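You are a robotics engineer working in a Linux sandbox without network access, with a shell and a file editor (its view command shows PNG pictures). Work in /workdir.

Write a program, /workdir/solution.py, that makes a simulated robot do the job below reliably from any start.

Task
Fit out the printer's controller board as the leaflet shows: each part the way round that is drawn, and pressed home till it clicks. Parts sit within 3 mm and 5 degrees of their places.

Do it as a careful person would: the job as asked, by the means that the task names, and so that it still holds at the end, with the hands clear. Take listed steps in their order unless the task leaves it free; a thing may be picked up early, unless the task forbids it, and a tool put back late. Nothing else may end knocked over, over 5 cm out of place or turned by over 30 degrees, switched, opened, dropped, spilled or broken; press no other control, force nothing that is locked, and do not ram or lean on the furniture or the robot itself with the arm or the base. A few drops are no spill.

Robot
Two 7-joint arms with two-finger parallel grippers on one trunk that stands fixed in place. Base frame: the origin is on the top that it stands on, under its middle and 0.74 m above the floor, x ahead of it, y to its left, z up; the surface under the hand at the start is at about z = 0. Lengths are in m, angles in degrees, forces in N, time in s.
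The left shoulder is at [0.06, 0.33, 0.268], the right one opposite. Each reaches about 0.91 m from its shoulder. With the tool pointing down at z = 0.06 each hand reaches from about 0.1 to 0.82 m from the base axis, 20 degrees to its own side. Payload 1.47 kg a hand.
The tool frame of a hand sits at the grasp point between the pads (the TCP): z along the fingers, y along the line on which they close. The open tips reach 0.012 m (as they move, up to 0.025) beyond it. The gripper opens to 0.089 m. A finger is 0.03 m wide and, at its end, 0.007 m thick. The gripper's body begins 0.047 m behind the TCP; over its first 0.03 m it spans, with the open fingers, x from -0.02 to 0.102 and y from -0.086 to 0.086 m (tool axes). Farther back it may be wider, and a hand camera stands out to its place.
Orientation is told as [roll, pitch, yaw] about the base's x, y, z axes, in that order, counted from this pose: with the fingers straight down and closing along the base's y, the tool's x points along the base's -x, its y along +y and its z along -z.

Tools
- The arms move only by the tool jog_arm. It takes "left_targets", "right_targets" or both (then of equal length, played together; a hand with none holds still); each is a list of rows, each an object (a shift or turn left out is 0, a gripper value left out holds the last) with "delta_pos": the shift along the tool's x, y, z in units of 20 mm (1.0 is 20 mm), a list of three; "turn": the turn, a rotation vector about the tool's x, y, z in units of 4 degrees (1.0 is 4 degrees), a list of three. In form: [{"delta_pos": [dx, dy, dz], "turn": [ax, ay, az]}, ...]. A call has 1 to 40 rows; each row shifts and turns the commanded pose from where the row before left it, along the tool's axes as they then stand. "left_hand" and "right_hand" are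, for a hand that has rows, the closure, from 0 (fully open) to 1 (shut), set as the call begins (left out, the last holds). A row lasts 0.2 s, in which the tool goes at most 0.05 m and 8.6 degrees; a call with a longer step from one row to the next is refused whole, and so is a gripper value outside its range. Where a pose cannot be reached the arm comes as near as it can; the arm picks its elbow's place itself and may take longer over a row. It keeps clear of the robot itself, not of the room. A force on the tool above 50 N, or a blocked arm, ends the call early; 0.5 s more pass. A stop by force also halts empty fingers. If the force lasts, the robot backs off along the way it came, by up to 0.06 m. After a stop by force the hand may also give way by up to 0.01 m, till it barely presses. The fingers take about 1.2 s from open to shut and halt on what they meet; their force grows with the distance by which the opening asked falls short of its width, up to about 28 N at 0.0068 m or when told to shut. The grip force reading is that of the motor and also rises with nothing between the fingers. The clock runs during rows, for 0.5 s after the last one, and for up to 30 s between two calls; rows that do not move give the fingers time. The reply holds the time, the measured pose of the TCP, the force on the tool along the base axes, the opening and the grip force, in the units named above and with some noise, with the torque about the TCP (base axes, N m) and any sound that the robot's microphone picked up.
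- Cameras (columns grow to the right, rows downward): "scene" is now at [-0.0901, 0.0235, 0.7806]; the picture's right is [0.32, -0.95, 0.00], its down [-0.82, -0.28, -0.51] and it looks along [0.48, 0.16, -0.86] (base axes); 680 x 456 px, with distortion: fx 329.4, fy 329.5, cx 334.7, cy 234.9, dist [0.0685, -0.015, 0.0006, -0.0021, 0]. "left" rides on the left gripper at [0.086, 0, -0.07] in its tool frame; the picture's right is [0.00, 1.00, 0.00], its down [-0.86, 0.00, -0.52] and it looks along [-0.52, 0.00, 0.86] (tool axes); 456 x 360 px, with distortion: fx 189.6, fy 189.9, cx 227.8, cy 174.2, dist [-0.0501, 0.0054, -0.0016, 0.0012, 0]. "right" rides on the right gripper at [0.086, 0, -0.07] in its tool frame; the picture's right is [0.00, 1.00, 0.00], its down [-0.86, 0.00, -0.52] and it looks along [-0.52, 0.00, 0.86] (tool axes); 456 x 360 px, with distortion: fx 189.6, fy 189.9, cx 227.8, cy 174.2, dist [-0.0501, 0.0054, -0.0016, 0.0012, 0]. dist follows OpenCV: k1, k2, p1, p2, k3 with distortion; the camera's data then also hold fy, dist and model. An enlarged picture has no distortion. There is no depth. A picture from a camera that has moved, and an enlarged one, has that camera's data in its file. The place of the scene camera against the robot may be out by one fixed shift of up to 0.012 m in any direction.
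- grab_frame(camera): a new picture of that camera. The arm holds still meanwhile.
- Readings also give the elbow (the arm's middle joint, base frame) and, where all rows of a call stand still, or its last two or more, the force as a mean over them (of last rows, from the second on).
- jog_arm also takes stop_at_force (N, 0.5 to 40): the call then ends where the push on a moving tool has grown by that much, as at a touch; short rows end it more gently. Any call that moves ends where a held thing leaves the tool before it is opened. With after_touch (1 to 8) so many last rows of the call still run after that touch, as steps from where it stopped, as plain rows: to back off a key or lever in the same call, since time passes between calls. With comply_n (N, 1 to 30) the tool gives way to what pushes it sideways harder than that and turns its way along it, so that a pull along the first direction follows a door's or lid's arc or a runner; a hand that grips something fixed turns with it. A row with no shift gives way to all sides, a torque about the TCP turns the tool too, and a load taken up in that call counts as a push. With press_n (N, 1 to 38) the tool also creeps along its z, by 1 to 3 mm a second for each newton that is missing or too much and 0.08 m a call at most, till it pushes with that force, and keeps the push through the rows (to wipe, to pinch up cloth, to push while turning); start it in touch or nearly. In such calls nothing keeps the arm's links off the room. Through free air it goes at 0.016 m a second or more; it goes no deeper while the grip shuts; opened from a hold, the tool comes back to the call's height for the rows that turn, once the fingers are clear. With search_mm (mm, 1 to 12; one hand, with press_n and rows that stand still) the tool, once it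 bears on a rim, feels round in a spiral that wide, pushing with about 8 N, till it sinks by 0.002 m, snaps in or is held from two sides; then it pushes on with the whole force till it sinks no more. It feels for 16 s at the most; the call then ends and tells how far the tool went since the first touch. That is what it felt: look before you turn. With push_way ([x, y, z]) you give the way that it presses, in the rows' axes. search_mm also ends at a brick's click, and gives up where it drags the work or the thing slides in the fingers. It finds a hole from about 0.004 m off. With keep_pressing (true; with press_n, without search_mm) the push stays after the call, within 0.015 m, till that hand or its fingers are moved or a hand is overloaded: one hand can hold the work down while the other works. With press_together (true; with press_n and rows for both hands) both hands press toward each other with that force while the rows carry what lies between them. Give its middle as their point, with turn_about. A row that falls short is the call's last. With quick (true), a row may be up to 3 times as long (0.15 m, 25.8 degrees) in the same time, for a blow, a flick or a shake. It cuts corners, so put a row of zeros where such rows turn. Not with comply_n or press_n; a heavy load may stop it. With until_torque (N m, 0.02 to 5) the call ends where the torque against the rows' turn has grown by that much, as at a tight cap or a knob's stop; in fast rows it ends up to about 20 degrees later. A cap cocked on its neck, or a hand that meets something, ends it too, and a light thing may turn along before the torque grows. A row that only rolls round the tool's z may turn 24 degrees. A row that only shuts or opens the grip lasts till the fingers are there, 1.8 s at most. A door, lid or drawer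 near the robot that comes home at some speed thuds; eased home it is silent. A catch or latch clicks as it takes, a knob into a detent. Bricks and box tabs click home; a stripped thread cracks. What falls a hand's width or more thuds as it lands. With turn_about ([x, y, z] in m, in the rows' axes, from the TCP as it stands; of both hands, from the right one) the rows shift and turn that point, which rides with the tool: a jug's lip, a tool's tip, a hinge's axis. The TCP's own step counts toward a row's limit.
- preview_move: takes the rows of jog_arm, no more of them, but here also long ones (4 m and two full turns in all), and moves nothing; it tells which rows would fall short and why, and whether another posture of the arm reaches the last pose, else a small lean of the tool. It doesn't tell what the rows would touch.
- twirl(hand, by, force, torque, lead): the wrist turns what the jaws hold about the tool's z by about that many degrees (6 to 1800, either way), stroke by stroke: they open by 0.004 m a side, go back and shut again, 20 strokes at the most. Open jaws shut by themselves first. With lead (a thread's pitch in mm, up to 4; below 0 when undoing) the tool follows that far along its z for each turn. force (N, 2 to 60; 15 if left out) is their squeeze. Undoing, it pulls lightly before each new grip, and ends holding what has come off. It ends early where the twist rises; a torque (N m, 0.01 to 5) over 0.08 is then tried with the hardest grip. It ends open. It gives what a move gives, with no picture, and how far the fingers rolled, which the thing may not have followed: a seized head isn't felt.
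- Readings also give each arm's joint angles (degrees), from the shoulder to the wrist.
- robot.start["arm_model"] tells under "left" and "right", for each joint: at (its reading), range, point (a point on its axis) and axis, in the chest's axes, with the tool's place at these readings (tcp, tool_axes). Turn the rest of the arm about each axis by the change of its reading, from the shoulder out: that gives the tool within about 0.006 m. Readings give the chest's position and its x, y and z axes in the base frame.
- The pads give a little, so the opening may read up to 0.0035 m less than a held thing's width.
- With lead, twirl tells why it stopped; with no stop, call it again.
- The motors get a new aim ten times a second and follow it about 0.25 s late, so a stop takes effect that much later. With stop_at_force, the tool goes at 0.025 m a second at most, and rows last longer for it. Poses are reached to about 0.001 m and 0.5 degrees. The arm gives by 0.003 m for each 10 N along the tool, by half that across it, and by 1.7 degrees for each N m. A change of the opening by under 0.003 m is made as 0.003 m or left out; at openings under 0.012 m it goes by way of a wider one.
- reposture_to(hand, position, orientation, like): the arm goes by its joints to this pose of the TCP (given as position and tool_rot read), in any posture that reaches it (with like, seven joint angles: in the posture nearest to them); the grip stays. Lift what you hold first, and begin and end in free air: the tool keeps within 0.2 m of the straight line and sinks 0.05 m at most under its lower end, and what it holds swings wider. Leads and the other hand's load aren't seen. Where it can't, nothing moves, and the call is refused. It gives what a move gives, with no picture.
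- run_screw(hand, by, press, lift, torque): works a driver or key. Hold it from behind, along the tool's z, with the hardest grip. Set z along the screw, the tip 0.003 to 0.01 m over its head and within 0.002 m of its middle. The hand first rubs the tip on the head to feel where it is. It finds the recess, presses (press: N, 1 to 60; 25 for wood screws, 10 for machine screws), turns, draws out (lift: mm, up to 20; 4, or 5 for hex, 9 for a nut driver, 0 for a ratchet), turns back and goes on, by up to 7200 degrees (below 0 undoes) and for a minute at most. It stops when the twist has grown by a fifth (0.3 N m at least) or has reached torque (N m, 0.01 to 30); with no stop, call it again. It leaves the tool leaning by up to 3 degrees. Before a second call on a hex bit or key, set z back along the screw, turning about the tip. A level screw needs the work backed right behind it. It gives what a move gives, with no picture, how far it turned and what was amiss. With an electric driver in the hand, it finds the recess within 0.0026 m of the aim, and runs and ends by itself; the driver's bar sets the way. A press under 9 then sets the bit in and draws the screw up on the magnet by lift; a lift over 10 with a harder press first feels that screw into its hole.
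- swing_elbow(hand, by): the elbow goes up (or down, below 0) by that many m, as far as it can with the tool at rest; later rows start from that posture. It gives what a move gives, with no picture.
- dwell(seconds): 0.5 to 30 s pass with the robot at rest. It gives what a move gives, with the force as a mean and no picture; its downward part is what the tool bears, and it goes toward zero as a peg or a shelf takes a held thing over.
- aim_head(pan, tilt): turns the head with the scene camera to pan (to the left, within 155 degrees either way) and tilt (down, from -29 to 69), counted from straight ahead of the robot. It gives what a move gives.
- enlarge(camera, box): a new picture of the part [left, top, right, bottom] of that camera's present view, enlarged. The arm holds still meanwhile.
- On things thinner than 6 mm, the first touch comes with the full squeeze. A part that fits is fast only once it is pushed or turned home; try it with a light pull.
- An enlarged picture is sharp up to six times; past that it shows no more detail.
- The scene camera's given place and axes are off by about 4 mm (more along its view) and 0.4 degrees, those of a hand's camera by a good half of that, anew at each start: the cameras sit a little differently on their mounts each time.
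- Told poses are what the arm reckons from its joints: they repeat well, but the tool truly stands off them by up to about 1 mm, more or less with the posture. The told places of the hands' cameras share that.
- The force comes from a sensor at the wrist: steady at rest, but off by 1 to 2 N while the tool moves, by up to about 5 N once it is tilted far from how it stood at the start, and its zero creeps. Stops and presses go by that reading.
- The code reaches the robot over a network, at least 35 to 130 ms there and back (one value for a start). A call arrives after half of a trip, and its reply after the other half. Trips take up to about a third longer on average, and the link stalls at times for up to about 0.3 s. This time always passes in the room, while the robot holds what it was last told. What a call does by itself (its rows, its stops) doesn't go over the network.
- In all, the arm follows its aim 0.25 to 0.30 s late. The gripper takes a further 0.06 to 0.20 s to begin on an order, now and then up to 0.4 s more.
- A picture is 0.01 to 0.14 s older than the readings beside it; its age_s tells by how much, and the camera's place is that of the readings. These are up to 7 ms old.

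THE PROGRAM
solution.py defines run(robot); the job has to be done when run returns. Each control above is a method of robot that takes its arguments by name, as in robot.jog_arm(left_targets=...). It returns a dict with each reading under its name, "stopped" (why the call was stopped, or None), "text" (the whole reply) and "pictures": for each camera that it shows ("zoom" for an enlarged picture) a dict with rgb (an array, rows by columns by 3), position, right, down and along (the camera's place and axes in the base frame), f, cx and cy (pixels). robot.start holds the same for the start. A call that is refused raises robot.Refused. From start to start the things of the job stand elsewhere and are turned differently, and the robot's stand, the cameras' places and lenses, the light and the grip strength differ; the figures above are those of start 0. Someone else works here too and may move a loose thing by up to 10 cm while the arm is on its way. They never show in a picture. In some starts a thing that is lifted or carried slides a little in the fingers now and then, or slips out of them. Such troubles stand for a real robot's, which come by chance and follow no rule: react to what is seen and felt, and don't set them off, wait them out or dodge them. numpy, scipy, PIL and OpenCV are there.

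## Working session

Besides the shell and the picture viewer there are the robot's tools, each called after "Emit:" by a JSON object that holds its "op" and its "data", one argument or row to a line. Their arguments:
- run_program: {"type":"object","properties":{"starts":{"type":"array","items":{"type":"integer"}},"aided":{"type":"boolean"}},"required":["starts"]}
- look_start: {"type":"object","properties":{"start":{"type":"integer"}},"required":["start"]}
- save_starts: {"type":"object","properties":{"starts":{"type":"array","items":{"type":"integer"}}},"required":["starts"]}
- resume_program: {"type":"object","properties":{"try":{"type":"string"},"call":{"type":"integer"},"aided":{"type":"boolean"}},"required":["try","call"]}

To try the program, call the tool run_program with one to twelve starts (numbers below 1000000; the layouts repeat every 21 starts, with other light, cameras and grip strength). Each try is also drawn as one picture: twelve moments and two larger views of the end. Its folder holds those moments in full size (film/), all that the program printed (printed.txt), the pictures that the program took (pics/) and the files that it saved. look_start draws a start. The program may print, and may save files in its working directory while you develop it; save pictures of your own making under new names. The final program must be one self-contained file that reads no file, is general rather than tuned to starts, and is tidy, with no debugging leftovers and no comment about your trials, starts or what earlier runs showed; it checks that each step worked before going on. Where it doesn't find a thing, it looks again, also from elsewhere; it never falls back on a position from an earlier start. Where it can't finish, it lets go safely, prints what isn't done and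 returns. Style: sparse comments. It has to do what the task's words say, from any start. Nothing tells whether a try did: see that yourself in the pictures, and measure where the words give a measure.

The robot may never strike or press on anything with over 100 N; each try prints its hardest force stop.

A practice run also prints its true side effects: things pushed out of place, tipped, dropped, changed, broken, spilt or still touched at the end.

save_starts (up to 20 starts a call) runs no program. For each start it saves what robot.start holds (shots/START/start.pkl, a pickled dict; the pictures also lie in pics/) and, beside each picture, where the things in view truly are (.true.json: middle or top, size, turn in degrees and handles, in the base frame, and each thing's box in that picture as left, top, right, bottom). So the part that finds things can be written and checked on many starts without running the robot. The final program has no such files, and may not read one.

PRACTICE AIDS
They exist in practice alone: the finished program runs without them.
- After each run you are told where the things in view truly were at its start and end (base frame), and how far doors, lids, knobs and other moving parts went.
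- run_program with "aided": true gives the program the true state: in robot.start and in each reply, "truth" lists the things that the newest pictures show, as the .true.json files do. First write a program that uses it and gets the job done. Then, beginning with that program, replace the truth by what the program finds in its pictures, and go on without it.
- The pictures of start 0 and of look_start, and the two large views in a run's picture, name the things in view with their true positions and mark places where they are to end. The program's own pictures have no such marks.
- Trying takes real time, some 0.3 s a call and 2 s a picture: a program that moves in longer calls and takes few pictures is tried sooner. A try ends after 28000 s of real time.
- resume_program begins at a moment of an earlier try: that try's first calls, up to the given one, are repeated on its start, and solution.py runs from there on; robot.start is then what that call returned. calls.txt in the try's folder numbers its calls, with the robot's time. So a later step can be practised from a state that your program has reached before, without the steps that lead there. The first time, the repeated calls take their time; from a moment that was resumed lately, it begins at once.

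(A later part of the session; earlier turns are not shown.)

```bash
cd /workdir && cat src/a_head.py src/d_things.py src/j_look.py
```

```text
"""Fits out the printer's controller board as its leaflet shows."""
import collections
import functools
import itertools

import cv2
import numpy as np
from scipy.spatial.transform import Rotation

MM = 0.001
X, Y, Z = np.eye(3)


# ---------------------------------------------------------------- geometry

def rot(axis, deg):
    """Rotation (or a stack of them) about the x, y or z axis, given as 0, 1 or 2."""
    a = np.radians(deg)
    c, s = np.cos(a), np.sin(a)
    i, j = (axis + 1) % 3, (axis + 2) % 3
    R = np.zeros(np.shape(a) + (3, 3))
    R[..., axis, axis] = 1
    R[..., i, i], R[..., j, j], R[..., i, j], R[..., j, i] = c, c, -s, s
    return R


def pose(R=np.eye(3), p=(0, 0, 0)):
    T = np.zeros(np.broadcast_shapes(np.shape(R)[:-2], np.shape(p)[:-1]) + (4, 4))
    T[..., :3, :3], T[..., :3, 3], T[..., 3, 3] = R, p, 1
    return T


def inv(T):
    Rt = np.swapaxes(T[..., :3, :3], -1, -2)
    return pose(Rt, -(Rt @ T[..., :3, 3:])[..., 0])


def apply(T, pts):
    return np.asarray(pts) @ np.swapaxes(T[..., :3, :3], -1, -2) + (T[..., None, :3, 3] if T.ndim > 2 else T[:3, 3])


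def shifted(T, d):
    return pose(T[..., :3, :3], T[..., :3, 3] + d)


def flat(x, y, yaw, z=0.0):
    return pose(rot(2, yaw), np.stack(np.broadcast_arrays(x, y, z), -1))


def norm(v):
    return np.sqrt(np.einsum('...i,...i', v, v))


def unit(v):
    return v / (norm(v)[..., None] + 1e-12)


def angle(Ta, Tb):
    c = ((Ta[..., :3, :3] * Tb[..., :3, :3]).sum((-1, -2)) - 1) / 2
    return np.degrees(np.arccos(np.clip(c, -1, 1)))


def gap(Ta, Tb):
    return norm(Ta[..., :3, 3] - Tb[..., :3, 3])


def heading(T):
    return np.degrees(np.arctan2(T[1, 0], T[0, 0]))


def wrap(deg):
    return (deg + 180) % 360 - 180


def between(Ta, Tb, f):
    turn = Rotation.from_matrix(Ta[:3, :3].T @ Tb[:3, :3]).as_rotvec()
    f = np.asarray(f, float)[:, None]
    return pose(Ta[:3, :3] @ Rotation.from_rotvec(f * turn).as_matrix(), Ta[:3, 3] + f * (Tb[:3, 3] - Ta[:3, 3]))


def grid(*axes):
    return np.stack(np.meshgrid(*axes, indexing='ij'), -1).reshape(-1, len(axes))


def corners(lo, hi):
    return grid(*np.transpose([lo, hi]))




# ---------------------------------------------------------------- the things of the job

def headers(gauge):
    pins = [box('gold', 0.9, 0.9, (0, 6.3), (x, (i - 3.5) * 2.54)) for x in (-gauge, gauge) for i in range(8)]
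    return pins + [box('black', 2.5, 20.3, (6.3, 8.6), (x, 0)) for x in (-gauge, gauge)]


def driver(*heat_sink):
    return Shape(1.3, *headers(6.35), box('purple', 15.2, 20.4, (8.6, 10.2)), disc('metal', 4.3, (10.2, 11.9), (0, -7)),
                 *[box('blue', x, (-3.1, 9.9), z) for x, z in heat_sink])


def radio():
    return [*headers(7.6), box('red', 17.9, (-16.1, 11.9), (8.6, 10.2)), box('metal', 14.6, (-4.6, 10.3), (10.2, 15.2))]


def card(*contacts):
    label = [box(colour, 19, (-1.07, -1.07), z) for colour, z in (('white', (13.2, 24.1)), ('orange', (24.1, 29.4)))]
    return [box('black', 24, 2.1, (0, 32)), *label, *[box('gold', x, (1.07, 1.07), (0.7, 6)) for x in contacts]]


def terminal(colour, poles):
    width = 5.08 * poles
    levers = [box('metal', 3, 2.6, (21.4, 22.2), (x, y)) for x in spaced(-width / 2, width / 2, 5.08) for y in (-4.4, 4.4)]
    return [box(colour, width - 1.3, 8, (0, 7.5), bevel=(0.6, 0.6, 0)), box(colour, width + 0.9, 14, (7.5, 21.4), bevel=0.6), *levers]


def socket(colour, at, size, top, mouth, slots=(0,)):
    return [box(colour, *size, (PCB, top), at)] + [box('black', *mouth, (top + 0.02,) * 2, (at[0] + x, at[1])) for x in slots]


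def board():
    solids = [box('metal', 210, 122.5, (0, 30.9)), box('metal', 221, 133, (30.9, 33.4), bevel=(0, 0, 6)),
              box('lacquer', 212.4, 126.2, (PCB - 1.6, PCB)), box('black', 15.6, 15.6, (PCB, 43.7), (-4, -5))]
    for x in range(-56, 57, 28):
        solids += socket('black', (x, 35), (19.4, 24.3), 50.5, (2.7, 20.5), (-6.35, 6.35))
        solids.append(disc('metal', 6.3, (PCB, 48), (x, 55)))
    solids += socket('black', (62, -5), (21.9, 24.3), 50.5, (2.7, 20.5), (-7.6, 7.6))
    solids += socket('metal', (-66, -5), (29.7, 7.9), 54.3, (25.6, 3.5))
    solids += socket('orange', (-76, -43), (35.2, 13.8), 51.1, (29.8, 8.9))
    for x in (-36, -5):
        solids += socket('green', (x, -43), (19.65, 13.8), 51.1, (15.1, 8.9))
    for x in (24, 50):
        solids += socket('black', (x, -43), (8.1, 20.9), 50.5, (2.7, 16.4))
    solids += socket('black', (82, -43), (16.8, 17.7), 50.5, (2.7, 13.9), (-5, 5))
    return solids + [disc('black', 5.7, (PCB, 86.5), (x, 35)) for x in (-88, 88)]


def bridge():
    solids = [box('orange', 198, 46, (0, 7.5), bevel=(0, 0, 7))]
    for side in (-1, 1):
        solids += [box('black', 39.7, 39.7, (7.5, 17.7), (42 * side, 0), (0, 0, 2.6)),
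                   disc('yellow', 14, (17.75, 17.75), (42 * side, 0)), disc('black', 37.5, (-0.02, -0.02), (42 * side, 0)),
                   *[disc('black', 6.6, (z, z), (88 * side, 0)) for z in (-0.02, 7.52)]]
    return solids


def leaflet():
    drawings = [(-137, 215, 75, 38), (2, 213, 75, 36), (138, 213, 75, 36), (-140, 124, 75, 36), (-14, 126, 105, 46),
                (140, 120, 70, 32), (-135, 34, 62, 28), (0, 42, 85, 36), (135, 30, 115, 42)]
    cells = [box('white', 135, 87.5, (2.05, 2.05), (x, y)) for x, y in ((-135.5, 49.5), (135.5, 49.5), (0, 137), (-135.5, 224.5), (135.5, 224.5))]
    return [box('white', 426, (0, 300), (0, 2)), box('orange', 112, 22, (2.1, 2.1), (135, 63)), *cells,
            *[box('green', w, h, (2.1, 2.1), (x, y)) for x, y, w, h in drawings]]


def holder():
    return [box('white', 144, 44, (0, 9.6)), *[box('black', 1.3, 15, (9.62, 9.62), (x, 0)) for x in (-55, -5.5)]]


def resting(shape, up, lean=0.0, lift=0.0):
    """The pose in which that axis of the shape points up and its middle is over the origin."""
    R = {'z': np.eye(3), '-z': rot(0, 180), 'x': rot(1, -90 + lean), '-x': rot(1, 90 - lean),
         'y': rot(0, 90 - lean), '-y': rot(0, -90 + lean)}[up]
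    low = min((corners(lo, hi) @ R[2]).min() for lo, hi in shape.bounds)
    return pose(R, -R @ shape.middle * (1, 1, 0) + (lift * MM - low) * Z)


class Kind:
    """A kind of thing. turns: in how many turns about its z it looks alike; ups: the axes that may point up as it lies,
    with a semicolon before the unusual ones. For the parts, in mm: seats: their places on the board, home and rim: the
    height of their foot when home and when it first touches, beside: a shift from the seat at which the foot lands on
    the rim, tops: how far up the part the finger tips may stay to fit it, waist: how far up a second hand may hold it.
    detail is the shape for close pictures, bulk the one for finding it among others.
    """

    def __init__(self, name, shape, colour, turns, ups, lean=0.0, seats=(), home=0.0, rim=0.0, beside=(0, 0), tops=(),
                 waist=0.0):
        self.name, self.colour, self.turns = name, colour, turns
        self.shape = self.detail = self.bulk = shape
        self.usual, self.rests = ([resting(shape, up, lean * ('x' in up)) for up in some.split()]
                                  for some in (ups.split(';')[0], ups.replace(';', '')))
        sides = [resting(shape, up) for up in ('z', 'x', 'y', '-z', '-x', '-y')[:{1: 6, 2: 4}.get(turns, 2)]]
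        self.sides = [side for side in sides if apply(side, shape.middle)[2] < 0.03]
        self.seats = [pose(p=np.array([x, y, home]) * MM) for x, y in seats]
        self.count, self.large = max(1, len(seats)), shape.radius > 0.05
        self.travel, self.beside = (rim - home) * MM, np.array([*beside, 0]) * MM
        self.tops, self.waist = np.array(tops) * MM, waist * MM
        self.alike = flat(0, 0, np.arange(turns) * 360 / turns)

    def rest_like(self, T):
        """The resting pose whose tilt is nearest to that of T."""
        return min((rest @ alike for rest in self.rests for alike in self.alike), key=lambda rest: norm(rest[2, :3] - T[2, :3]))


PCB = 41.4
DECK = PCB * MM
DRIVER = Kind('driver', driver((13.9, (10.2, 23))), 'blue', 1, 'x -x; z y -y -z', -3, [(x, 35) for x in range(-56, 57, 28)],
              44.3, 50.5, (2.8, 0), [13.8], 10.8)
DRIVER.detail = driver((13.9, (10.2, 11.8)), *[((x - 0.55, x + 0.55), (11.8, 23)) for x in np.linspace(-6.4, 6.4, 6)])
RADIO = Kind('radio', Shape(1.3, *radio()), 'red', 1, 'z; x -x -z -y', -17, [(62, -5)], 44.3, 50.5, (2.8, 0), [8, 11], 9)
RADIO.bulk = Shape(1.3, *radio()[16:])
CARD = Kind('card', Shape(1.5, *card(*[(x - 0.85, x + 0.85) for x in spaced(-10.2, 10.2, 2.55)])), 'black', 1, 'y -y', 0,
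            [(-66, -5)], 42, 54.3, (0, -2.9), [19], 15)
CARD.bulk = Shape(1.5, *card(19.6))
NARROW = Kind('narrow terminal', Shape(1.3, *terminal('green', 3)), 'green', 2, 'y; z x -z', 0, [(-36, -43), (-5, -43)],
              43.1, 51.1, (0, -4.5), [14.5], 12)
WIDE = Kind('wide terminal', Shape(1.5, *terminal('orange', 6)), 'orange', 2, 'y; z x -z', 0, [(-76, -43)],
            43.1, 51.1, (0, -4.5), [14.5], 12)
FUSE = Kind('fuse', Shape(1.1, box('blue', 4, 18.5, (6.4, 16.3)), box('blue', 5.3, 19.1, (16.3, 18.6)),
                          *[box('metal', 0.8, 5.2, (0, 6.4), (0, y)) for y in (-4.6, 4.6)]),
            'blue', 2, 'x; y -z', 4, [(24, -43), (50, -43)], 44.1, 50.5, (-2.7, 0), [14.3, 15.1], 12.1)
RELAY = Kind('relay', Shape(1.5, box('yellow', 15.3, 23, (6.8, 31), bevel=1), *[box('metal', 0.8, 12, (0, 6.8), (x, 0)) for x in (-5, 5)]),
             'yellow', 2, 'x; z y -z', 0, [(82, -43)], 43.7, 50.5, (2.5, 0), [19], 15.5)
PILLAR = Kind('pillar', Shape(1.2, disc('ivory', 15, (0, 36)), disc('white', 15, (36.02, 36.02)), disc('black', 6.5, (36.05, 36.05))),
              'white', 12, 'z; x', 0, [(-88, 35), (88, 35)], 41.7, 88, (0, 5.4), [23], 19)
BRIDGE = Kind('fan bridge', Shape(3.0, *bridge()), 'orange', 2, 'z; -z y', 0, [(0, 35)], 77.7, 88, (0, 7), [2.2])
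BOARD = Kind('board', Shape(2.5, *board()), 'green', 1, 'z')
HOLDER = Kind('holder', Shape(3.0, *holder(), box('black', 24, 2.1, (9.6, 36), (46.5, 0))), 'white', 1, 'z')
BARE_HOLDER = Shape(3.0, *holder())
LEAFLET = Kind('leaflet', Shape(16.0, *leaflet()), 'white', 1, 'z')
LEAFLET.usual = LEAFLET.rests = [pose(rot(0, 60), (0, -0.075, 0.002))]
STEPS = [DRIVER, RADIO, CARD, NARROW, WIDE, RELAY, FUSE, PILLAR, BRIDGE]
CARD_SLOT = pose(p=(0.0465, 0, 0.004))
LEDGES = {BOARD: (DECK, 0.051, 0.067), HOLDER: (0.0096,), BRIDGE: (0.0177,)}


class Thing:
    """One thing at the pose T. It moves with its base, if it has one. A vague one has only been seen from afar.

    level is the height of the plane on which it lies flat; None if it doesn't.
    """

    def __init__(self, kind, T, base=None, vague=False, level=0.0):
        self.kind, self.shape = kind, BARE_HOLDER if kind is HOLDER else kind.shape
        self.base, self.vague, self.level, self.misses = base, vague, level, 0
        self.T = T

    @property
    def T(self):
        return self.base.T @ self.own if self.base else self.own

    @T.setter
    def T(self, T):
        self.own = inv(self.base.T) @ T if self.base else T

    def rebase(self, base):
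        self.base, self.T = base, self.T

    @property
    def middle(self):
        return apply(self.T, self.shape.middle)

    @property
    def lies_flat(self):
        return self.level is not None and not self.base

    @property
    def astray(self):
        return self.level != 0

    def flattened(self, level):
        """The nearest pose in which it rests on the plane at that height."""
        rest = self.kind.rest_like(self.T)
        M = self.T[:3, :3] @ rest[:3, :3].T
        return flat(*self.middle[:2], np.degrees(np.arctan2(M[1, 0] - M[0, 1], M[0, 0] + M[1, 1])), level) @ rest

    def settle(self):
        if self.lies_flat:
            self.T = self.flattened(self.level)


def tip_reach(width):
    """How far the finger tips stand beyond the TCP at this opening."""
    return np.sqrt(0.0549 ** 2 - ((width - 0.0176) / 2) ** 2) - 0.0296


@functools.lru_cache(64)
def fingers(width):
    tip, half, solids = tip_reach(width) / MM, width / MM / 2, []
    for s in (-1, 1):
        solids += [box('black', 29.1, (s * half, s * (half + 1.83)), (tip - 37.6, tip - 0.6), bevel=(0, 2.8, 0)),
                   box('black', 32.1, (s * (half + 1.83), s * (half + 6.83)), (tip - 38.6, tip), bevel=(0, 3.3, 0)),
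                   box('black', 17.4, (s * (half + 6.83), s * (half + 13.5)), (tip - 38.6, tip - 9.4), bevel=(0, 4, 0))]
    return Shape(1.2, *solids)


# ---------------------------------------------------------------- close looks

def follow_up(rig, pic, thing, radius):
    """Finds a thing again near where it was; returns whether it is there."""
    kind, before, view = thing.kind, thing.middle, unblocked(rig, pic, thing.kind) if thing.astray else pic
    view = view.of(thing)
    enough, spread = 1.15 if kind is BOARD else 0.2 if thing.astray else 0.55, doubt((3, 3, 1), (0.3, 0.3, 5))
    finds = [refine(view, thing.shape, shake_in(pic, thing, 5), spread)]

    def poor(level):
        return max(mark / max(seen, 0.5) for mark, _, seen in finds) < level

    if thing.lies_flat and (thing.vague or not kind.large or poor(1.25 * enough)):
        rest, at = kind.rest_like(thing.T), np.r_[before[:2], thing.level]
        rests = [rest] + [other for other in kind.usual if angle(other @ kind.alike, rest).min() > 1]
        finds.append(locate(view, kind, at, radius, rests, 3 if kind.large else 4))
        if kind is BOARD:
            finds += [refine(view, kind.shape, finds[1][1] @ pose(p=pitch * X), spread) for pitch in (-0.028, 0.028)]
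        if poor(1.2) and not thing.vague and kind in STEPS:
            finds.append(locate(view, kind, at, radius, kind.rests))
    mark, T, seen = max(finds, key=lambda find: find[0])
    note('again', kind.name, [round(float(f[0]), 2) for f in finds], seen, diff(thing.T, T), v=2)  #D
    if mark < enough * max(seen, 0.5):
        keep('gone ' + kind.name, pic, T0=thing.T)  #D
        return False
    thing.T = min(T @ kind.alike, key=lambda T: angle(T, thing.T))
    if thing.vague and norm(thing.middle - before) < 0.03:
        skew = rig.skew
        rig.skews.append(skew + (thing.middle - before) * (1, 1, 0))
        for other in rig.things:
            if other.vague and not other.base and other is not thing:
                other.T = shifted(other.T, rig.skew - skew)
    thing.vague = False
    thing.settle()
    pic.blockers.update({other: (other.shape, other.T) for other in rig.things if other in pic.blockers})
    return True


def look_around(arm, thing):
    """Brings the places of a thing on the table and of its neighbours up to date; returns the picture."""
    rig, thing = arm.rig, thing.base or thing
    if thing.astray and norm(thing.middle - rig.board.middle) < 0.13:
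        find_board(arm, thing.middle)
    pic = arm.look(thing.middle, max(0.08, thing.shape.radius + 0.04))
    if not follow_up(rig, pic, thing, 0.03):
        raise rig.lose(thing, 'is not where it was')
    for other in rig.things:
        near = norm(other.middle - thing.middle) < 0.05 + other.shape.radius + thing.shape.radius
        if near and other.vague and not other.base and other.kind is not LEAFLET and rate(pic.of(other), other.shape, other.T)[1] > 0.4:
            follow_up(rig, pic, other, 0.02)
    return pic


def shake_in(pic, thing, by):
    """Shifts a thing across the view, by up to so many mm, to where it best matches the picture."""
    view = pic.of(thing).window(thing.middle, thing.shape.radius + by * MM, 0.4 * thing.shape.step)
    return slide(view, thing.shape, thing.T, disc_of_shifts(by * MM, 0.7 * MM) @ pic.T[:3, :3].T)[1]


def sharpen(pics, thing, spread, slack=1.2):
    """Fits a thing's pose closely to the pictures; returns the share of its edges that were found in the last."""
    views = [(pic.of(thing).window(thing.middle, thing.shape.radius + 0.006, 0.14 * MM), thing.kind.detail) for pic in pics]
    prior = thing.flattened(thing.level) if thing.lies_flat and spread[2].any() else thing.T
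    T = fit(views, thing.T, spread, slack * MM, prior)[0]
    T, found = fit(views, T, spread, 0.5 * MM, prior)
    note('fit', thing.kind.name, found, diff(pose(p=thing.middle), pose(T[:3, :3] @ thing.T[:3, :3].T, apply(T, thing.shape.middle))), v=2)  #D
    show('fit ' + thing.kind.name, [(pics[-1].of(thing), thing.shape, T)], pics[-1].ground(pics[-1].size / 2.0, thing.middle[2]) if thing.kind.large else None, min(thing.shape.radius * 1.3, pics[-1].size[1] / 2 * pics[-1].pixel(thing.middle)))  #D
    thing.T = T
    return found


def check_load(arm, pic=None):
    """Measures how the load sits in the fingers; returns whether it has slid or turned in them."""
    thing, R, before = arm.load, arm.T[:3, :3], arm.load.T
    shape = thing.kind.detail
    pic = pic or arm.look(thing.middle, shape.radius + 0.008)
    keep('held ' + thing.kind.name, pic, tool=arm.T, held=thing.own, q=arm.q)  #D
    view = pic.of(thing).window(thing.middle, shape.radius + 0.012, 0.22 * shape.step)
    view.blank(thing.middle[2])

    def judge(guess, spread):
        T, found = fit([(view, shape)], fit([(view, shape)], guess, spread, 0.8 * shape.step)[0], spread, 0.4 * MM, guess)
        return rate(view, shape, T)[0] + found - 0.011 * angle(T, before), T

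    pivot, shifts = arm.T @ pose(p=0.016 * Z), np.arange(-6, 9, 0.5)[:, None] * MM * R[:, 2]
    slides = [slide(view, shape, T, shifts) for T in pivot @ pose(rot(1, np.arange(-40, 41, 4.0))) @ inv(pivot) @ before]
    guesses = []
    for _, T in sorted(slides, key=lambda t: 0.01 * angle(t[1], before) - t[0]):
        if len(guesses) < 4 and all(angle(T, other) > 6 for other in guesses):
            guesses.append(T)
    slid = max((judge(T, doubt((1.5, 0.4, 2), (1, 4, 1), R)) for T in guesses), key=lambda t: t[0])
    stayed = judge(before, doubt((0.6, 0.4, 0.6), (1, 1.5, 1), R))
    note('held', thing.kind.name, 'stayed', stayed[0], 1.0, 'slid', slid[0], diff(arm.T @ pose(p=apply(thing.own, shape.middle)), pose(slid[1][:3, :3] @ thing.own[:3, :3].T, apply(slid[1], shape.middle))), v=2)  #D
    if slid[0] > stayed[0] + 0.15:
        thing.T = slid[1]
    sharpen([pic], thing, doubt((0.6, 0.4, 0.5), (1.5, 3, 1.5), R))
    return gap(thing.T, before) > 1.5 * MM or angle(thing.T, before) > 4


def read_card(rig, card):
    """Looks at one face of the card in its holder, to tell on which side the label is."""
    arm = vantage(rig, card.middle, 0.2, heading(card.T) + np.array([90, 65, 115, -90, -65, -115]))
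    if not arm:
        raise Trouble('the card can not be looked at')
    look_around(arm, card)
    pic = arm.look(card.middle, 0.035)
    keep('card', pic, T0=card.T)  #D
    view = pic.window(card.middle, 0.03, 0.4 * MM)
    sides = [refine(view, card.shape, slide(view, card.shape, T, disc_of_shifts(0.005, MM))[1], doubt((2, 1, 0.5), (3, 1, 1), T[:3, :3]))
             for T in spun(card.base.T @ CARD_SLOT, card.shape, (0, 180))]
    mark, card.T, _ = max(sides, key=lambda side: side[0])
    note('card', [round(s[0], 2) for s in sides], diff(card.base.T @ CARD_SLOT, card.T))  #D
    show('card', [(pic, card.shape, card.T)])  #D
    if mark < 0.3:
        raise rig.lose(card.base, 'does not show the card')
    card.vague = False


def find_board(arm, near):
    """Brings the board's pose up to date from over the given point; returns the picture."""
    rig, board = arm.rig, arm.rig.board
    for reach, radius in ((0.11, 0.025), (0.4, 0.13)):
        pic = arm.look(near, reach)
        keep('board', pic, T0=board.T)  #D
        if follow_up(rig, pic, board, radius):
            sharpen([pic], board, doubt((3, 3, 0.7), (0.15, 0.15, 2)))
            return pic
    mark, T, _ = sweep(rig.overview('scene').of(board, *rig.on_board()), BOARD, board.middle * (1, 1, 0), 0.3)
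    if mark > 0.5:
        board.T, board.vague = T, True
    raise Trouble('the board is not where it was')
```

```bash
cd /workdir && cat src/f_space.py src/g_rig.py
```

```text
# ---------------------------------------------------------------- clearance

# Balls (x, y, z, radius) that cover each link of the left arm, in the link's axes; the right arm is its mirror image.
LINKS = {1: [(0, 0, 0, 58), (0, -60, 0, 62), (0, -50, 65, 60), (0, -15, 135, 58)],
         2: [(0, 0, 195, 52), (25, 0, 250, 54), (52, 0, 293, 52)],
         3: [(0, 45, 0, 50), (0, 88, 0, 50), (-35, 90, 50, 50), (-70, 72, 100, 52), (-77, 20, 122, 54)],
         4: [(0, 0, -160, 46), (0, 25, -105, 50), (0, 52, -50, 44), (0, 50, 0, 46)],
         5: [(0, 0, 0, 46), (-40, 0, 0, 48), (-76, 0, 0, 48), (-76, 0, 50, 46)]}
BODY = [(0, 0, -150, 48), *[(2, y, z, 36) for y in (-22, 22) for z in (-118, -90)],
        *[(4, y, -66, 28) for y in (-28, 0, 28)], *[(-44, -5, z, 22) for z in (-90, -112)],
        (94, 0, -81, 27), (66, 0, -102, 15), (45, 0, -122, 15)]
COLUMN = [(0, 0, z, r) for z, r in ((-255, 66), (-215, 60), (-170, 58), (-120, 58), (-65, 60))]
FOOT = [(*spot, z, 21) for spot in 33 * rot(2, np.arange(0, 360, 30))[:, :2, 0] for z in (14, 36)]
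MAST = [(x, 0, 88, 40) for x in (44, 10, -25, -60, -95)] + [(10 - z / 6, 0, z, 45) for z in range(150, 800, 55)]
PARK, PARK_ASIDE = np.array([[turn, -12, 0, 40, 0, 150, 0.0] for turn in (20, -70)])


def hand_balls(width):
    """Balls that cover the hand: the small ones are its fingers."""
    tip, half = tip_reach(width) / MM, width / MM / 2
    side = [(x, half + 3.4, tip - z, 3.6) for x in np.linspace(-12.4, 12.4, 6) for z in (3.5, 8.5)]
    side += [(x, half + 3.4, tip - z, 3.8) for x in (-12.4, 12.4) for z in (14, 20, 26, 32)]
    side += [(x, half + y, tip - 1.2, 1.2) for x in (-14.3, 14.3) for y in (1.2, 5.6)]
    side += [(x, half + 7.5, tip - z, 7) for x in (-4, 4) for z in (15.5, 24, 32)]
    side += [(x, y, z, 12) for x in (-6, 6) for y, z in ((half + 11, tip - 44), (half + 27, tip - 53), (half + 41, tip - 64))]
    side = np.array(side)
    return np.vstack([BODY, side, side * (1, -1, 1, 1)]) * MM


def place(T, balls):
    at = apply(T, balls[:, :3])
    return np.concatenate([at, np.broadcast_to(balls[:, 3:], at.shape[:-1] + (1,))], -1)


def arm_balls(hand, q):
    F, mirror = frames(hand, q), np.array([1, -SIGN[hand][0], 1, 1]) * MM
    return np.concatenate([place(F[i], balls * mirror) for i, balls in LINKS.items()], -2)


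def column_balls(hand):
    return place(pose(p=SHOULDER[hand]), np.array(COLUMN) * MM)


def load_balls(shape):
    half = (shape.hi - shape.lo) / 2
    if shape.radius < 0.05:
        return np.array([[*shape.middle, shape.radius]])
    spots = grid(spaced(-half[0], half[0], 0.02), spaced(-half[1], half[1], 0.02), [0]) + shape.middle
    return np.c_[spots, np.full(len(spots), 0.016)]


def boxes_of(thing):
    """The boxes (pose, low corner, high corner) that an arm must stay out of."""
    shape, T = thing.shape, thing.T
    if thing.kind is LEAFLET:
        return [(T, (-0.22, 0, -0.3), (0.22, 0.305, 0.006)), (T @ inv(LEAFLET.usual[0]), (-0.26, 0.16, 0), (0.26, 0.6, 0.32))]
    if thing.kind.large:
        boxes = shape.bounds[np.ptp(shape.bounds, axis=1).min(1) > MM]
        # The finger tips may come down to the board's face.
        boxes[np.abs(boxes[:, 1, 2] - DECK) < 0.003, :, 2] = DECK - 0.003, DECK - 0.0015
        return [(T, lo, hi) for lo, hi in boxes]
    return [(T, shape.lo, shape.hi)]


def apart(a, b):
    """The least gap between two sets of balls."""
    d = norm(a[..., :, None, :3] - b[..., None, :, :3]) - a[..., :, None, 3] - b[..., None, :, 3]
    return d.min((-1, -2))


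class Space:
    """What one arm has to keep clear of: the table, the things, the robot, and all beyond the known work area."""

    def __init__(self, hand, things, balls, area, barred=()):
        self.hand, self.column, self.barred = hand, column_balls(hand), barred
        self.balls = np.vstack([np.array(FOOT + MAST) * MM, balls])
        boxes = [b for thing in things for b in boxes_of(thing)] or [(np.eye(4), -Z, -Z)]
        self.boxes = inv(np.array([T @ pose(p=np.add(lo, hi) / 2) for T, lo, hi in boxes]))
        self.half = np.array([np.subtract(hi, lo) / 2 for _, lo, hi in boxes])
        self.sides = rot(2, np.arange(0, 360, 15.0))[:, :, 0]
        self.hull = (np.array(area) @ self.sides.T).max(0)

    def inside(self, p):
        return (self.hull - p @ self.sides.T).min(-1)

    def room(self, balls, table=True):
        """How much room the balls have, up to about 0.1 m; without table, the small ones may touch that."""
        p, r = balls[..., :3], balls[..., 3]
        spots = p.reshape(-1, 3)
        mid, reach = (spots.min(0) + spots.max(0)) / 2, norm(np.ptp(spots, axis=0)) / 2 + r.max() + 0.1
        d = np.minimum(self.inside(p) + 0.24, np.where(table | (r > 0.01), p[..., 2], 1.0))
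        near = norm(np.maximum(np.abs(self.boxes[:, :3, :3] @ mid + self.boxes[:, :3, 3]) - self.half, 0)) < reach
        if near.any():
            local = (p @ self.boxes[near, :3, :3].reshape(-1, 3).T).reshape(*r.shape, -1, 3) + self.boxes[near, :3, 3]
            d = np.minimum(d, norm(np.maximum(np.abs(local) - self.half[near], 0)).min(-1))
        near = self.balls[norm(self.balls[:, :3] - mid) - self.balls[:, 3] < reach]
        return np.minimum((d - r).min(-1), apart(balls, near) if len(near) else 1.0)

    def hand_room(self, T, width, table=True):
        balls = hand_balls(width)
        balls[:, 3] += np.where(balls[:, 3] > 0.01, 4 * MM, 0)
        balls = place(T, balls)
        return np.minimum(self.room(balls, table), apart(balls, self.column) - 5 * MM)

    def arm_room(self, q, extra):
        """The room of the links, and of the hand (extra: its balls) against its own arm."""
        links, hand = arm_balls(self.hand, q), place(forward(self.hand, q), extra)
        own = np.minimum(apart(links[..., 12:, :], self.column), apart(links[..., 14:, :], links[..., :4, :]))
        return np.min([self.room(links) - 0.015, own - 0.01, apart(hand, links[..., :13, :]) - 0.01], 0)

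    def stance(self, path, near, width):
        """The easiest clear postures along tool poses, leaning to those near a given one; None if there are none."""
        qs = postures(self.hand, path[0], margin=9)
        for q in self.barred:
            qs = qs[np.abs(qs - q).max(1) > 30]
        if not len(qs):
            return None
        qs = qs[np.argsort(strain(self.hand, qs) + norm(qs - near) / 250)]
        body = hand_balls(width)[:len(BODY)]
        for some in np.array_split(qs, len(qs) // 24 + 1):
            for q in some[self.arm_room(some, body) > 0.004][::4]:
                along = self.along(q, path, width)
                if along is not None:
                    return along
        return None

    def along(self, q, path, width):
        """The postures along tool poses from a given one, if they are clear; else None."""
        qs = follow(self.hand, q, path)
        return qs if qs is not None and self.arm_room(qs, hand_balls(width)[:len(BODY)]).min() > 0 else None

    def route(self, start, goal, balls, rng, shunned=(), margin=0.03, low=False):
        """Postures to pass, in straight joint moves, on a clear way from one to the other; None if none is found.

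        It keeps away from the middles of the shunned moves. A low way keeps the tool near the table and over the work area.
        """
        tools = forward(self.hand, np.array([start, goal]))[:, :3, 3]
        ceiling, border = tools[:, 2].max() + 0.15, min(self.inside(tools).min(), 0) - 0.07

        def room(q):
            T = forward(self.hand, q)
            hand, tool = place(T, balls), T[..., :3, 3]
            high = (hand[..., 2] - hand[..., 3]).min(-1) - 0.05
            if low:
                high = np.min([high, ceiling - tool[..., 2], self.inside(tool) - border], 0)
            for a, b in shunned:
                high = np.where(norm(q - (a + b) / 2) < 0.35 * norm(b - a), -1, high)
            return np.min([self.arm_room(q, balls) + 0.02, self.room(hand), apart(hand, self.column), high], 0)

        def free(a, b):
            f = np.linspace(0, 1, int(np.abs(b - a).max() / 3) + 2)[:, None]
            qs = a + f * (b - a)
            need = np.minimum(margin, np.min([ends[i] + np.abs(qs - q).max(1) / 3000 for i, q in enumerate((start, goal))], 0))
            return all((room(qs[i::4]) > need[i::4]).all() for i in range(min(4, len(qs))))

        ends = np.minimum(room(np.array([start, goal])), margin) - 0.004
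        if free(start, goal):
            return [goal]
        mix = rng.random((600 if low else 300, 2)) ** (1, 5 if low else 1.5)
        vias = start + mix[:, :1] * (goal - start)
        vias[:, [1, 3, 5]] += mix[:, 1:] * (PARK - vias)[:, [1, 3, 5]]
        vias = np.clip(vias + rng.normal(0, 40, vias.shape) * rng.random((len(vias), 1)), LOW + 12, HIGH - 12)
        vias = vias[np.argsort(norm(vias - start) + norm(vias - goal))]
        vias = vias[room(vias) > margin + 0.01]
        for via in vias[:50]:
            if free(start, via) and free(via, goal):
                return [via, goal]
        trees = [[start]], [[goal]]
        for i in range((150 if low else 500) if len(vias) else 0):
            aim = vias[rng.integers(len(vias))] + rng.normal(0, 25, 7)
            path = min(trees[i % 2], key=lambda path: norm(path[-1] - aim))
            via = np.clip(path[-1] + unit(aim - path[-1]) * rng.uniform(8, 50), LOW + 10, HIGH - 10)
            if free(path[-1], via):
                trees[i % 2].append(path + [via])
                rest = min(trees[1 - i % 2], key=lambda path: norm(path[-1] - via))
                if free(via, rest[-1]):
                    stops, way = (path + [via] + rest[::-1])[::1 - 2 * (i % 2)], []
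                    while len(stops) > 1:
                        stops = stops[next((j for j in range(len(stops) - 1, 1, -1) if free(stops[0], stops[j])), 1):]
                        way.append(stops[0])
                    return way
        return None


def legs(hand, start, goal):
    """Stops along a straight move of the joints, between which the tool stays near a straight line."""
    for count in range(1, 9):
        stops = np.linspace(start, goal, count + 1)
        paths = forward(hand, np.linspace(stops[:-1], stops[1:], 9))[..., :3, 3]
        sag = (np.minimum(paths[0], paths[-1]) - paths)[..., 2].max()
        if norm(paths - np.linspace(paths[0], paths[-1], 9)).max() < 0.12 and sag < 0.03:
            break
    return stops[1:]


def strain(hand, q):
    """How awkward postures are: near the joints' stops, with a low or swung elbow, a wrist bent back, or nearly singular."""
    F = frames(hand, q)
    ease = np.linalg.svd(jacobian(hand, F) / np.repeat([0.3, 1], 3)[:, None], compute_uv=False)[..., -1]
    stops = (((2 * q - LOW - HIGH) / (HIGH - LOW)) ** 8).sum(-1)
    wrist = ramp(q[..., 5], 25, -5) + ramp(np.abs(q[..., 4]), 90, 140) + ramp(q[..., 3], 45, 30)
    return 2 * stops + 0.15 / (ease + 0.02) + 6 * (0.57 - F[3][..., 2, 3]) + (q[..., 2] / 100) ** 2 + 1.5 * wrist


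# ---------------------------------------------------------------- the robot

class Trouble(Exception):
    """A step did not go as planned."""
    weight = 1


class Absence(Trouble):
    """A long search found nothing."""
    weight = 9


class Refusal(Trouble):
    """The robot refused a call."""


def camera_pose(data):
    return pose(Rotation.from_matrix(np.transpose([data['right'], data['down'], data['along']])).as_matrix(), data['position'])


class Arm:
    """One arm with its hand and camera. It is the base of the thing that it holds.

    The tool follows its commanded pose (aim) in steps of about a millimetre, so moves are reckoned from the aim.
    """

    def __init__(self, rig, hand):
        self.rig, self.hand, self.holds_at = rig, hand, 0.0
        self.aim, self.rest, self.barred = self.T, PARK, []
        self.mount = inv(self.T) @ camera_pose(rig.read['pictures'][hand])

    def reading(self, name):
        return np.array(self.rig.read[f'{self.hand}_{name}'], float)

    @property
    def T(self):
        return pose(Rotation.from_euler('xyz', self.reading('tool_rot'), degrees=True).as_matrix() @ DOWN, self.reading('position'))

    @property
    def q(self):
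        return self.reading('joint angles')

    @property
    def width(self):
        return float(self.reading('width'))

    @property
    def force(self):
        return self.reading('contact_force')

    @property
    def other(self):
        return next(arm for arm in self.rig.arms if arm is not self)

    @property
    def load(self):
        return next((thing for thing in self.rig.things if thing.base is self), None)

    @property
    def hold(self):
        return Grip(self.load.own, self.holds_at, 0.0)

    def balls(self):
        """Balls that cover the hand and its load, in the tool's frame."""
        load = [place(self.load.own, load_balls(self.load.shape))] if self.load else []
        return np.vstack([hand_balls(self.width), *load])

    def space(self, *ignored, other=None):
        """The room of this arm, without the given things, and with the other arm parked or in the given posture."""
        mate, other = self.other.hand, self.other.rest if other is None else other
        hand = place(forward(mate, other), hand_balls(self.other.width)[::2])
        things = [thing for thing in self.rig.things if thing not in ignored and thing.base not in self.rig.arms]
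        load = self.other.load
        if load and load.kind.large and load not in ignored:
            hand = place(forward(mate, other), self.other.balls())
        balls = np.vstack([column_balls(mate), arm_balls(mate, other), hand])
        # The robot keeps its arms well off each other's shoulder.
        balls[:len(COLUMN) + len(LINKS[1]), 3] += 0 if self.rig.troubles % 2 else 0.015
        return Space(self.hand, things, balls, self.rig.area, self.barred)

    def command(self, tool, aim, **args):
        """Makes a move that is to end at this aim; returns why it stopped early, if it did."""
        reply = self.rig.call(tool, **args)
        stopped = reply['stopped']
        self.aim = self.T if stopped or any('out of reach' in key for key in reply) else aim
        if stopped and 'left the tool' in stopped:
            self.rig.call('dwell', seconds=0.8)
        for arm in self.rig.arms:
            if arm.load and arm.width < 0.4 * arm.holds_at:
                raise self.rig.lose(arm.load, 'slipped out of the fingers')
        return stopped

    def jog(self, path=(), still=1, width=None, **options):
        poses = [self.aim, *path]
        steps = [inv(a) @ b for a, b in zip(poses, path)]
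        rows = [{'delta_pos': (T[:3, 3] / 0.02).tolist(),
                 'turn': (Rotation.from_matrix(T[:3, :3]).as_rotvec(degrees=True) / 4).tolist()} for T in steps]
        if width is not None:
            options[f'{self.hand}_hand'] = float(np.clip(1 - width / OPEN, 0, 1))
        return self.command('jog_arm', poses[-1], **{f'{self.hand}_targets': rows + [{}] * still}, **options)

    def move(self, T, step=0.025, **options):
        n = int(np.clip(np.ceil(max(gap(self.aim, T) / step, angle(self.aim, T) / 6)), 1, 37))
        return self.jog(between(self.aim, T, np.arange(1, n + 1) / n), **options)

    def toward(self, T, **options):
        """A straight move through free air, as far as the arm gets."""
        stopped = self.move(T, **options)
        if stopped:
            self.barred.append(self.q)
            raise Trouble(stopped)

    def go(self, T, tolerance=1.3, **options):
        """A straight move through free air, corrected if the tool is not within tolerance (mm) of the pose."""
        for _ in range(3):
            self.toward(T, **options)
            if gap(self.T, T) < tolerance * MM and angle(self.T, T) < 0.3 + 0.5 * tolerance:
                return
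            note('resync', diff(T, self.T), v=2)  #D
            self.aim = self.T
        if gap(self.T, T) > (tolerance + 2) * MM:
            self.barred.append(self.q)
            raise Trouble('a pose is out of reach')

    def feel(self, T, step, force):
        """A slow straight move that ends at a touch; returns whether it touched."""
        way = unit((T - self.aim)[:3, 3])
        stopped = self.move(T, step, stop_at_force=force)
        if stopped and 'line' in stopped:
            self.aim = shifted(T, way * ((self.T - T)[:3, 3] @ way))
        return bool(stopped)

    def back_off(self, by):
        self.toward(backed(self.T, by), still=0)

    def grip(self, width):
        self.jog(width=width)

    def bear(self, force, zero):
        """Leans on what the tool touches so that it pushes back straight up with that force, allowing for the arm's give."""
        J, more = jacobian(self.hand, frames(self.hand, self.q)), force * Z - (self.force - zero)
        give = J @ J[:3].T @ more / 900 + np.r_[more * (0.13, 0.13, 0.26) * MM, 0, 0, 0]
        T = pose(Rotation.from_rotvec(-give[3:]).as_matrix() @ self.aim[:3, :3], self.aim[:3, 3] - give[:3])
        return self.move(T, step=0.003, still=2)

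    def rock(self, about, by):
        """Tips the tool to and fro about the x and the y axis of a frame, without lifting it."""
        tips = [pose(rot(axis, side * by)) for axis in (0, 1) for side in (1, 1, 0, -1, -1, 0)]
        return self.jog([about @ tip @ inv(about) @ self.aim for tip in tips], still=2)

    def relax(self):
        self.move(self.T, step=0.005)

    def reposture(self, q):
        """A straight move of the joints; returns whether the robot took it on."""
        T = forward(self.hand, q)
        turn = Rotation.from_matrix(T[:3, :3] @ DOWN).as_euler('xyz', degrees=True)
        try:
            stopped = self.command('reposture_to', T, hand=self.hand, position=T[:3, 3].tolist(),
                                   orientation=turn.tolist(), like=q.tolist())
        except Refusal:
            note('refused', self.hand[0], self.q, q)  #D
            return False
        note('rep', self.hand[0], q, 'off', np.abs(self.q - q).max(), T[:3, 3] * 1000, v=2)  #D
        if stopped:
            raise Trouble(stopped)
        return True

    def edge_on(self, q):
        """Gets part of the way along a move of the joints that the robot refuses as a whole."""
        step = q - self.q
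        while np.abs(step).max() > 20:
            step = step / 2
            if self.reposture(self.q + step):
                return
        note('trace', step)  #D
        stopped = self.jog(forward(self.hand, self.q + np.linspace(0, step, 13)[1:]), stop_at_force=10)
        if stopped:
            raise Trouble(stopped)

    def wend(self, q):
        """Goes to a posture by a clear way, and finds a new one where the robot refuses a leg or strays from it."""
        refused = []
        for _ in range(14):
            way = 0 < len(refused) < 3 and self.route(q, refused) or self.route(q)
            if not way:
                break
            for stop in [stop for a, b in zip([self.q, *way], way) for stop in legs(self.hand, a, b)]:
                if not self.reposture(stop):
                    refused.append((self.q, stop))
                    if len(refused) > 2:
                        self.edge_on(stop)
                    break
                if np.abs(self.q - stop).max() > 30:
                    break
            if np.abs(self.q - q).max() <= 30 and gap(self.T, forward(self.hand, q)) < 0.015 and angle(self.T, forward(self.hand, q)) < 4:
                return
        raise Trouble('there is no clear way for the arm')

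    def route(self, q, shunned=()):
        balls, space = self.balls(), self.space(other=self.other.q)
        tips = [[x, 0, 0.012, self.width / 2 + 0.016] for x in (-0.006, 0.006)]
        find = functools.partial(space.route, self.q, q, np.vstack([balls[balls[:, 3] > 0.01], tips]), self.rig.rng, shunned)
        return self.load and find(low=True) or find() or find(margin=0.014)

    def travel(self, q):
        """Goes to a posture; the other arm parks first if it is empty and in the way."""
        mate = self.other
        if not mate.load and not mate.parked():
            there = np.vstack([arm_balls(self.hand, q), place(forward(self.hand, q), self.balls())])
            if apart(there, np.vstack([arm_balls(mate.hand, mate.q), place(mate.T, mate.balls())])) < 0.2 or not self.route(q):
                mate.park()
        self.barred.append(q)
        self.wend(q)
        self.barred.pop()

    def parked(self):
        return np.abs(self.q - self.rest)[:6].max() < 15

    def park(self):
        if not self.parked():
            self.wend(np.r_[self.rest[:6], np.clip(self.q[6], -120, 120)])

    def look(self, point, reach):
        """An enlarged picture of all within reach of a point."""
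        lens = self.rig.lenses[self.hand]
        size = np.array(lens['rgb'].shape[1::-1])
        c = apply(inv(self.T @ self.mount), point)
        uv = c[:2] / max(c[2], 0.02)
        half = size * np.clip(reach / max(c[2], 0.02) * lens['f'] / size[1], 1 / 12, 0.49)
        centre = np.clip(uv * (1 + lens['dist'][0] * min(uv @ uv, 2)) * lens['f'] + (lens['cx'], lens['cy']), half, size - half)
        return self.rig.zoom(self.hand, np.r_[centre - half, centre + half])

    def calibrate(self):
        """Finds where the camera sits on the hand, from the edges of the fingers."""
        views = []
        for width in (0.06, 0.02):
            self.jog(still=5, width=width)
            pic = self.look(apply(self.T, 0.01 * Z), width / 2 + 0.024).of(self)
            views.append((pic, fingers(round(self.width, 4))))
        pic, shape = views[1]
        shifts = grid(*[np.arange(-4, 4.1, 0.8) * MM] * 2, [0]) @ pic.T[:3, :3].T
        T = slide(pic.window(apply(self.T, shape.middle), 0.05, 0.5 * MM), shape, self.T, shifts)[1]
        for slack in (2.0, 0.8):
            T, found = fit(views, T, doubt((3, 3, 3), (0.25, 0.25, 0.25)), slack * MM, self.T)
        self.mount = inv(T) @ self.T @ self.mount
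        # The fingers' rounded edges make them look nearer than they are.
        self.mount[:3, 3] += 1.5 * MM * unit(self.mount[:3, 3] - 0.02 * Z)
        note('mount', self.hand, diff(self.T, T), found)  #D
        show('mount', [(p, s, T) for p, s in views])  #D


class Rig:
    """The robot, and what is known of the things around it."""

    def __init__(self, robot):
        self.robot, self.read, self.things = robot, dict(robot.start), []
        self.lenses, self.rng = dict(robot.start['pictures']), np.random.default_rng(0)
        self.arms = [Arm(self, hand) for hand in HANDS]
        self.extent = [*SHOULDER.values(), *(arm.T[:3, 3] for arm in self.arms)]
        self.bare, self.unseen = np.zeros((2, 0, 3))
        self.skews, self.lost, self.clicks, self.troubles = [], [], 0, 0

    def call(self, tool, **args):
        try:
            reply = getattr(self.robot, tool)(**args)
        except self.robot.Refused as refusal:
            raise Refusal(f'{tool} was refused: {refusal}')
        self.read.update(reply)
        trace(self, tool, args, reply)  #D
        self.clicks += any(sound in str(reply.get('heard')) for sound in ('snap', 'click'))
        return reply

    def lose(self, thing, how):
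        """Forgets where a thing is, so that it is sought around there first; returns the trouble to raise."""
        self.unseen = thing.middle * (1, 1, 0) + disc_of_shifts(0.12, 0.04)
        self.things = [other for other in self.things if thing not in (other, other.base)]
        self.lost.append(Thing(thing.kind, thing.T))
        return Trouble(f'the {thing.kind.name} {how}')

    def count_troubles(self, count):
        """The more has gone wrong with the part in hand, the more the choices are varied."""
        self.troubles = count
        for arm in self.arms:
            arm.rest = PARK_ASIDE if count % 4 > 1 else PARK
            if count % 4 == 0:
                arm.barred.clear()

    def jitter(self):
        return 0.5 * self.troubles * self.rng.random()

    def all(self, kind):
        return [thing for thing in self.things if thing.kind is kind]

    @property
    def board(self):
        return self.all(BOARD)[0]

    def on_board(self):
        return [thing for thing in self.things if thing.base and thing.base in self.all(BOARD)]

    @property
    def skew(self):
        """By how much the head's camera misplaces things on the table."""
        return np.mean(self.skews, 0) if self.skews else np.zeros(3)

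    @property
    def area(self):
        """Points that span the work area."""
        return self.extent + [thing.middle for thing in self.things if thing.kind is not LEAFLET]

    def zoom(self, camera, box):
        data = self.call('enlarge', camera=camera, box=[int(v) for v in box])['pictures']['zoom']
        T = shifted(camera_pose(data), self.skew)
        blockers = {thing: (thing.shape, thing.T) for thing in self.things if thing.kind is not CARD}
        balls = [np.array(FOOT + MAST[:3]) * MM * (1, 1, 1, 0.7)]
        for arm in self.arms:
            blockers[arm] = fingers(round(arm.width, 4)), arm.T
            hand, links = hand_balls(arm.width), arm_balls(arm.hand, arm.q)
            if arm.hand == camera:
                T, hand, links = arm.T @ arm.mount, hand[len(BODY):], links[:12]
            balls += [column_balls(arm.hand), place(arm.T, hand[hand[:, 3] > 0.01]), links]
        return Picture(np.ascontiguousarray(data['rgb']), data['f'], (data['cx'], data['cy']), T, blockers, np.vstack(balls))

    def overview(self, camera):
        """The view of a camera, enlarged three times; of a hand's camera, only what lies beyond the gripper."""
        size = np.array(self.lenses[camera]['rgb'].shape[1::-1])
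        tiles = grid(range(3), range(3 if camera == 'scene' else 2)) * size * 0.325
        return stitch([self.zoom(camera, np.r_[corner, corner + size * 0.35]) for corner in tiles])
```

```bash
cd /workdir && cat x12.py; cat lg.py; python lg.py runs/027_start2/log.txt 0 32 1 | cut -c1-200 | head -40; python lg.py runs/027_start2/log.txt 275 285 3 | cut -c1-220
```

```text
_advance, _dropped = advance, set()
def advance(rig, plan):
    arm = next((a for a in rig.arms if a.load), None)
    if not arm or plan.kind in _dropped or arm.load.astray:
        return _advance(rig, plan)
    _dropped.add(plan.kind)
    rng, thing = rig.rng, arm.load
    for _ in range(200):
        p = apply(rig.board.T, (rng.uniform(-0.09, 0.09), rng.uniform(-0.05, 0.05), rng.uniform(0.125, 0.2)))
        lean = rng.normal(0, 20, 3) * (1, 1, 0)
        R = Rotation.from_rotvec(lean, degrees=True).as_matrix() @ rot(2, rng.uniform(0, 360)) @ DOWN
        if plan.kind.large:
            p = p + (*rng.uniform(-0.1, 0.1, 2), 0.03)
            R = R @ rot(0, rng.choice((-1, 1)) * rng.uniform(60, 120))
        way = rot(2, rng.uniform(0, 360))[:, 0] * rng.uniform(0, 0.03)
        path = [pose(R, p - way), pose(R, p + way)]
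        space = arm.space()
        qs = space.stance(path, arm.q, 0.03) if space.room(place(np.array(path), arm.balls())).min() > 0.025 else None
        if qs is not None: break
    else:
        return
    arm.travel(qs[0])
    trouble = rig.lose(thing, 'was dropped for the test')
    arm.move(path[1], step=0.015, width=min(arm.width + 0.04, OPEN))
    arm.jog(still=8)
    raise trouble


def run(robot):
    import traceback
    rig = Rig(robot)
    rng = rig.rng = np.random.default_rng(int(abs(robot.start['left_position'][0]) * 1e5) + 1)
    kinds = [CARD if rng.random() < 0.6 else RADIO, rng.choice([DRIVER, NARROW, WIDE, RELAY, PILLAR]), FUSE, BRIDGE]
    try:
        get_ready(rig)
        for kind in (kind for kind in STEPS if kind in kinds):
            try: fill(rig, kind, kind.seats[0])
            except Trouble as e:
                note('GIVEUP', e); finish(rig)
        finish(rig)
    except Exception:
        note('CRASH', traceback.format_exc())
    note('END real', int(time.time() - _D['t0']))
import sys,re
run=sys.argv[1]; a=int(sys.argv[2]) if len(sys.argv)>2 else 0; b=int(sys.argv[3]) if len(sys.argv)>3 else 10**9; v=int(sys.argv[4]) if len(sys.argv)>4 else 0
import glob
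out=[];last=None
for l in open(glob.glob(f'runs/{run}*/log.txt')[0] if '/' not in run else run):
    m=re.match(r'\s*(\. )?(\d+)s c(\d+) (.*)',l)
    if not m: out.append(l.rstrip()); continue
    sub,t,c,txt=m.groups(); c=int(c)
    if not a<=c<=b: continue
    w=txt.split()[0]
    if w in('rep','find','sweep','mount') and v<3: continue
    if v<2 and w=='!' and ('changed by as much' in txt): continue
    if v<2 and w=='!' and 'heard' in txt: txt='HEARD '+txt.split("'heard': ")[1]
    if v<1 and sub and w in('fit','held','again','aim','meet','push','!','touch'): continue
    txt=txt.replace('np.float64','').replace('-0.0 ','0 ').replace(' 0.0 ',' 0 ')
    out.append(f'c{c} {txt[:150]}')
print('\n'.join(out))
c21 == driver 0 real 212
c21 way driver [717.3 111.8 7.5] left open 32.40 20.40 tilt 0.00
c24 again driver [1.49, 1.34] 1.00 [0.8 -0.8 1.3 -0.2 0 0.0]
c24 again pillar [0.4, 0.4] 0.46 [0.2 -0.2 0 0 0.0 19.9]
c26 fit driver 0.92 [-0.2 0 -0.2 0 -0.1 -0.1]
c28 shut left driver 20.10 for 20.40 F [27.8] [-0.3 0 0.1] [0 -0.3 0 -0.1 0.2 0.1]
c30 held driver stayed 3.03 1.00 slid 3.05 [-0.3 0.1 0.4 0 -0.3 0.0]
c30 fit driver 0.93 [-0.1 0 0 0.1 -0.1 -0.1]
c32 HEARD 'thud'}
c275 ! jog_arm None {'heard': 'snap'}
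c275 rock 18 [1.8 -1.2 11.7] -5.20 1
c279 FITTED fuse [('blue fuse', [0.606, 0.115, 0.054], -86.0, 2)] [607.2 115.7 53.1] -86.96
c279 == fan bridge 0 real 1965
c279 TROUBLE there is no way to take up a fan bridge
c280 TROUBLE there is no way to take up a fan bridge
c280 TROUBLE there is no way to take up a fan bridge
c280 TROUBLE there is no way to take up a fan bridge
c280 TROUBLE there is no way to take up a fan bridge
c280 TROUBLE there is no way to take up a fan bridge
c280 TROUBLE there is no way to take up a fan bridge
c280 TROUBLE there is no way to take up a fan bridge
c280 TROUBLE there is no way to take up a fan bridge
c280 TROUBLE there is no way to take up a fan bridge
c280 TROUBLE there is no way to take up a fan bridge
c280 TROUBLE there is no way to take up a fan bridge
c280 TROUBLE there is no way to take up a fan bridge
c280 TROUBLE there is no way to take up a fan bridge
c280 TROUBLE there is no way to take up a fan bridge
c280 TROUBLE there is no way to take up a fan bridge
c280 TROUBLE there is no way to take up a fan bridge
c280 GIVEUP there is no way to take up a fan bridge
c281 rep l [20.0 -12.0 0 40.0 0 150.0 24.9] off 3.50 [217.3 272.8 660.3]
c281 END real 2034
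```

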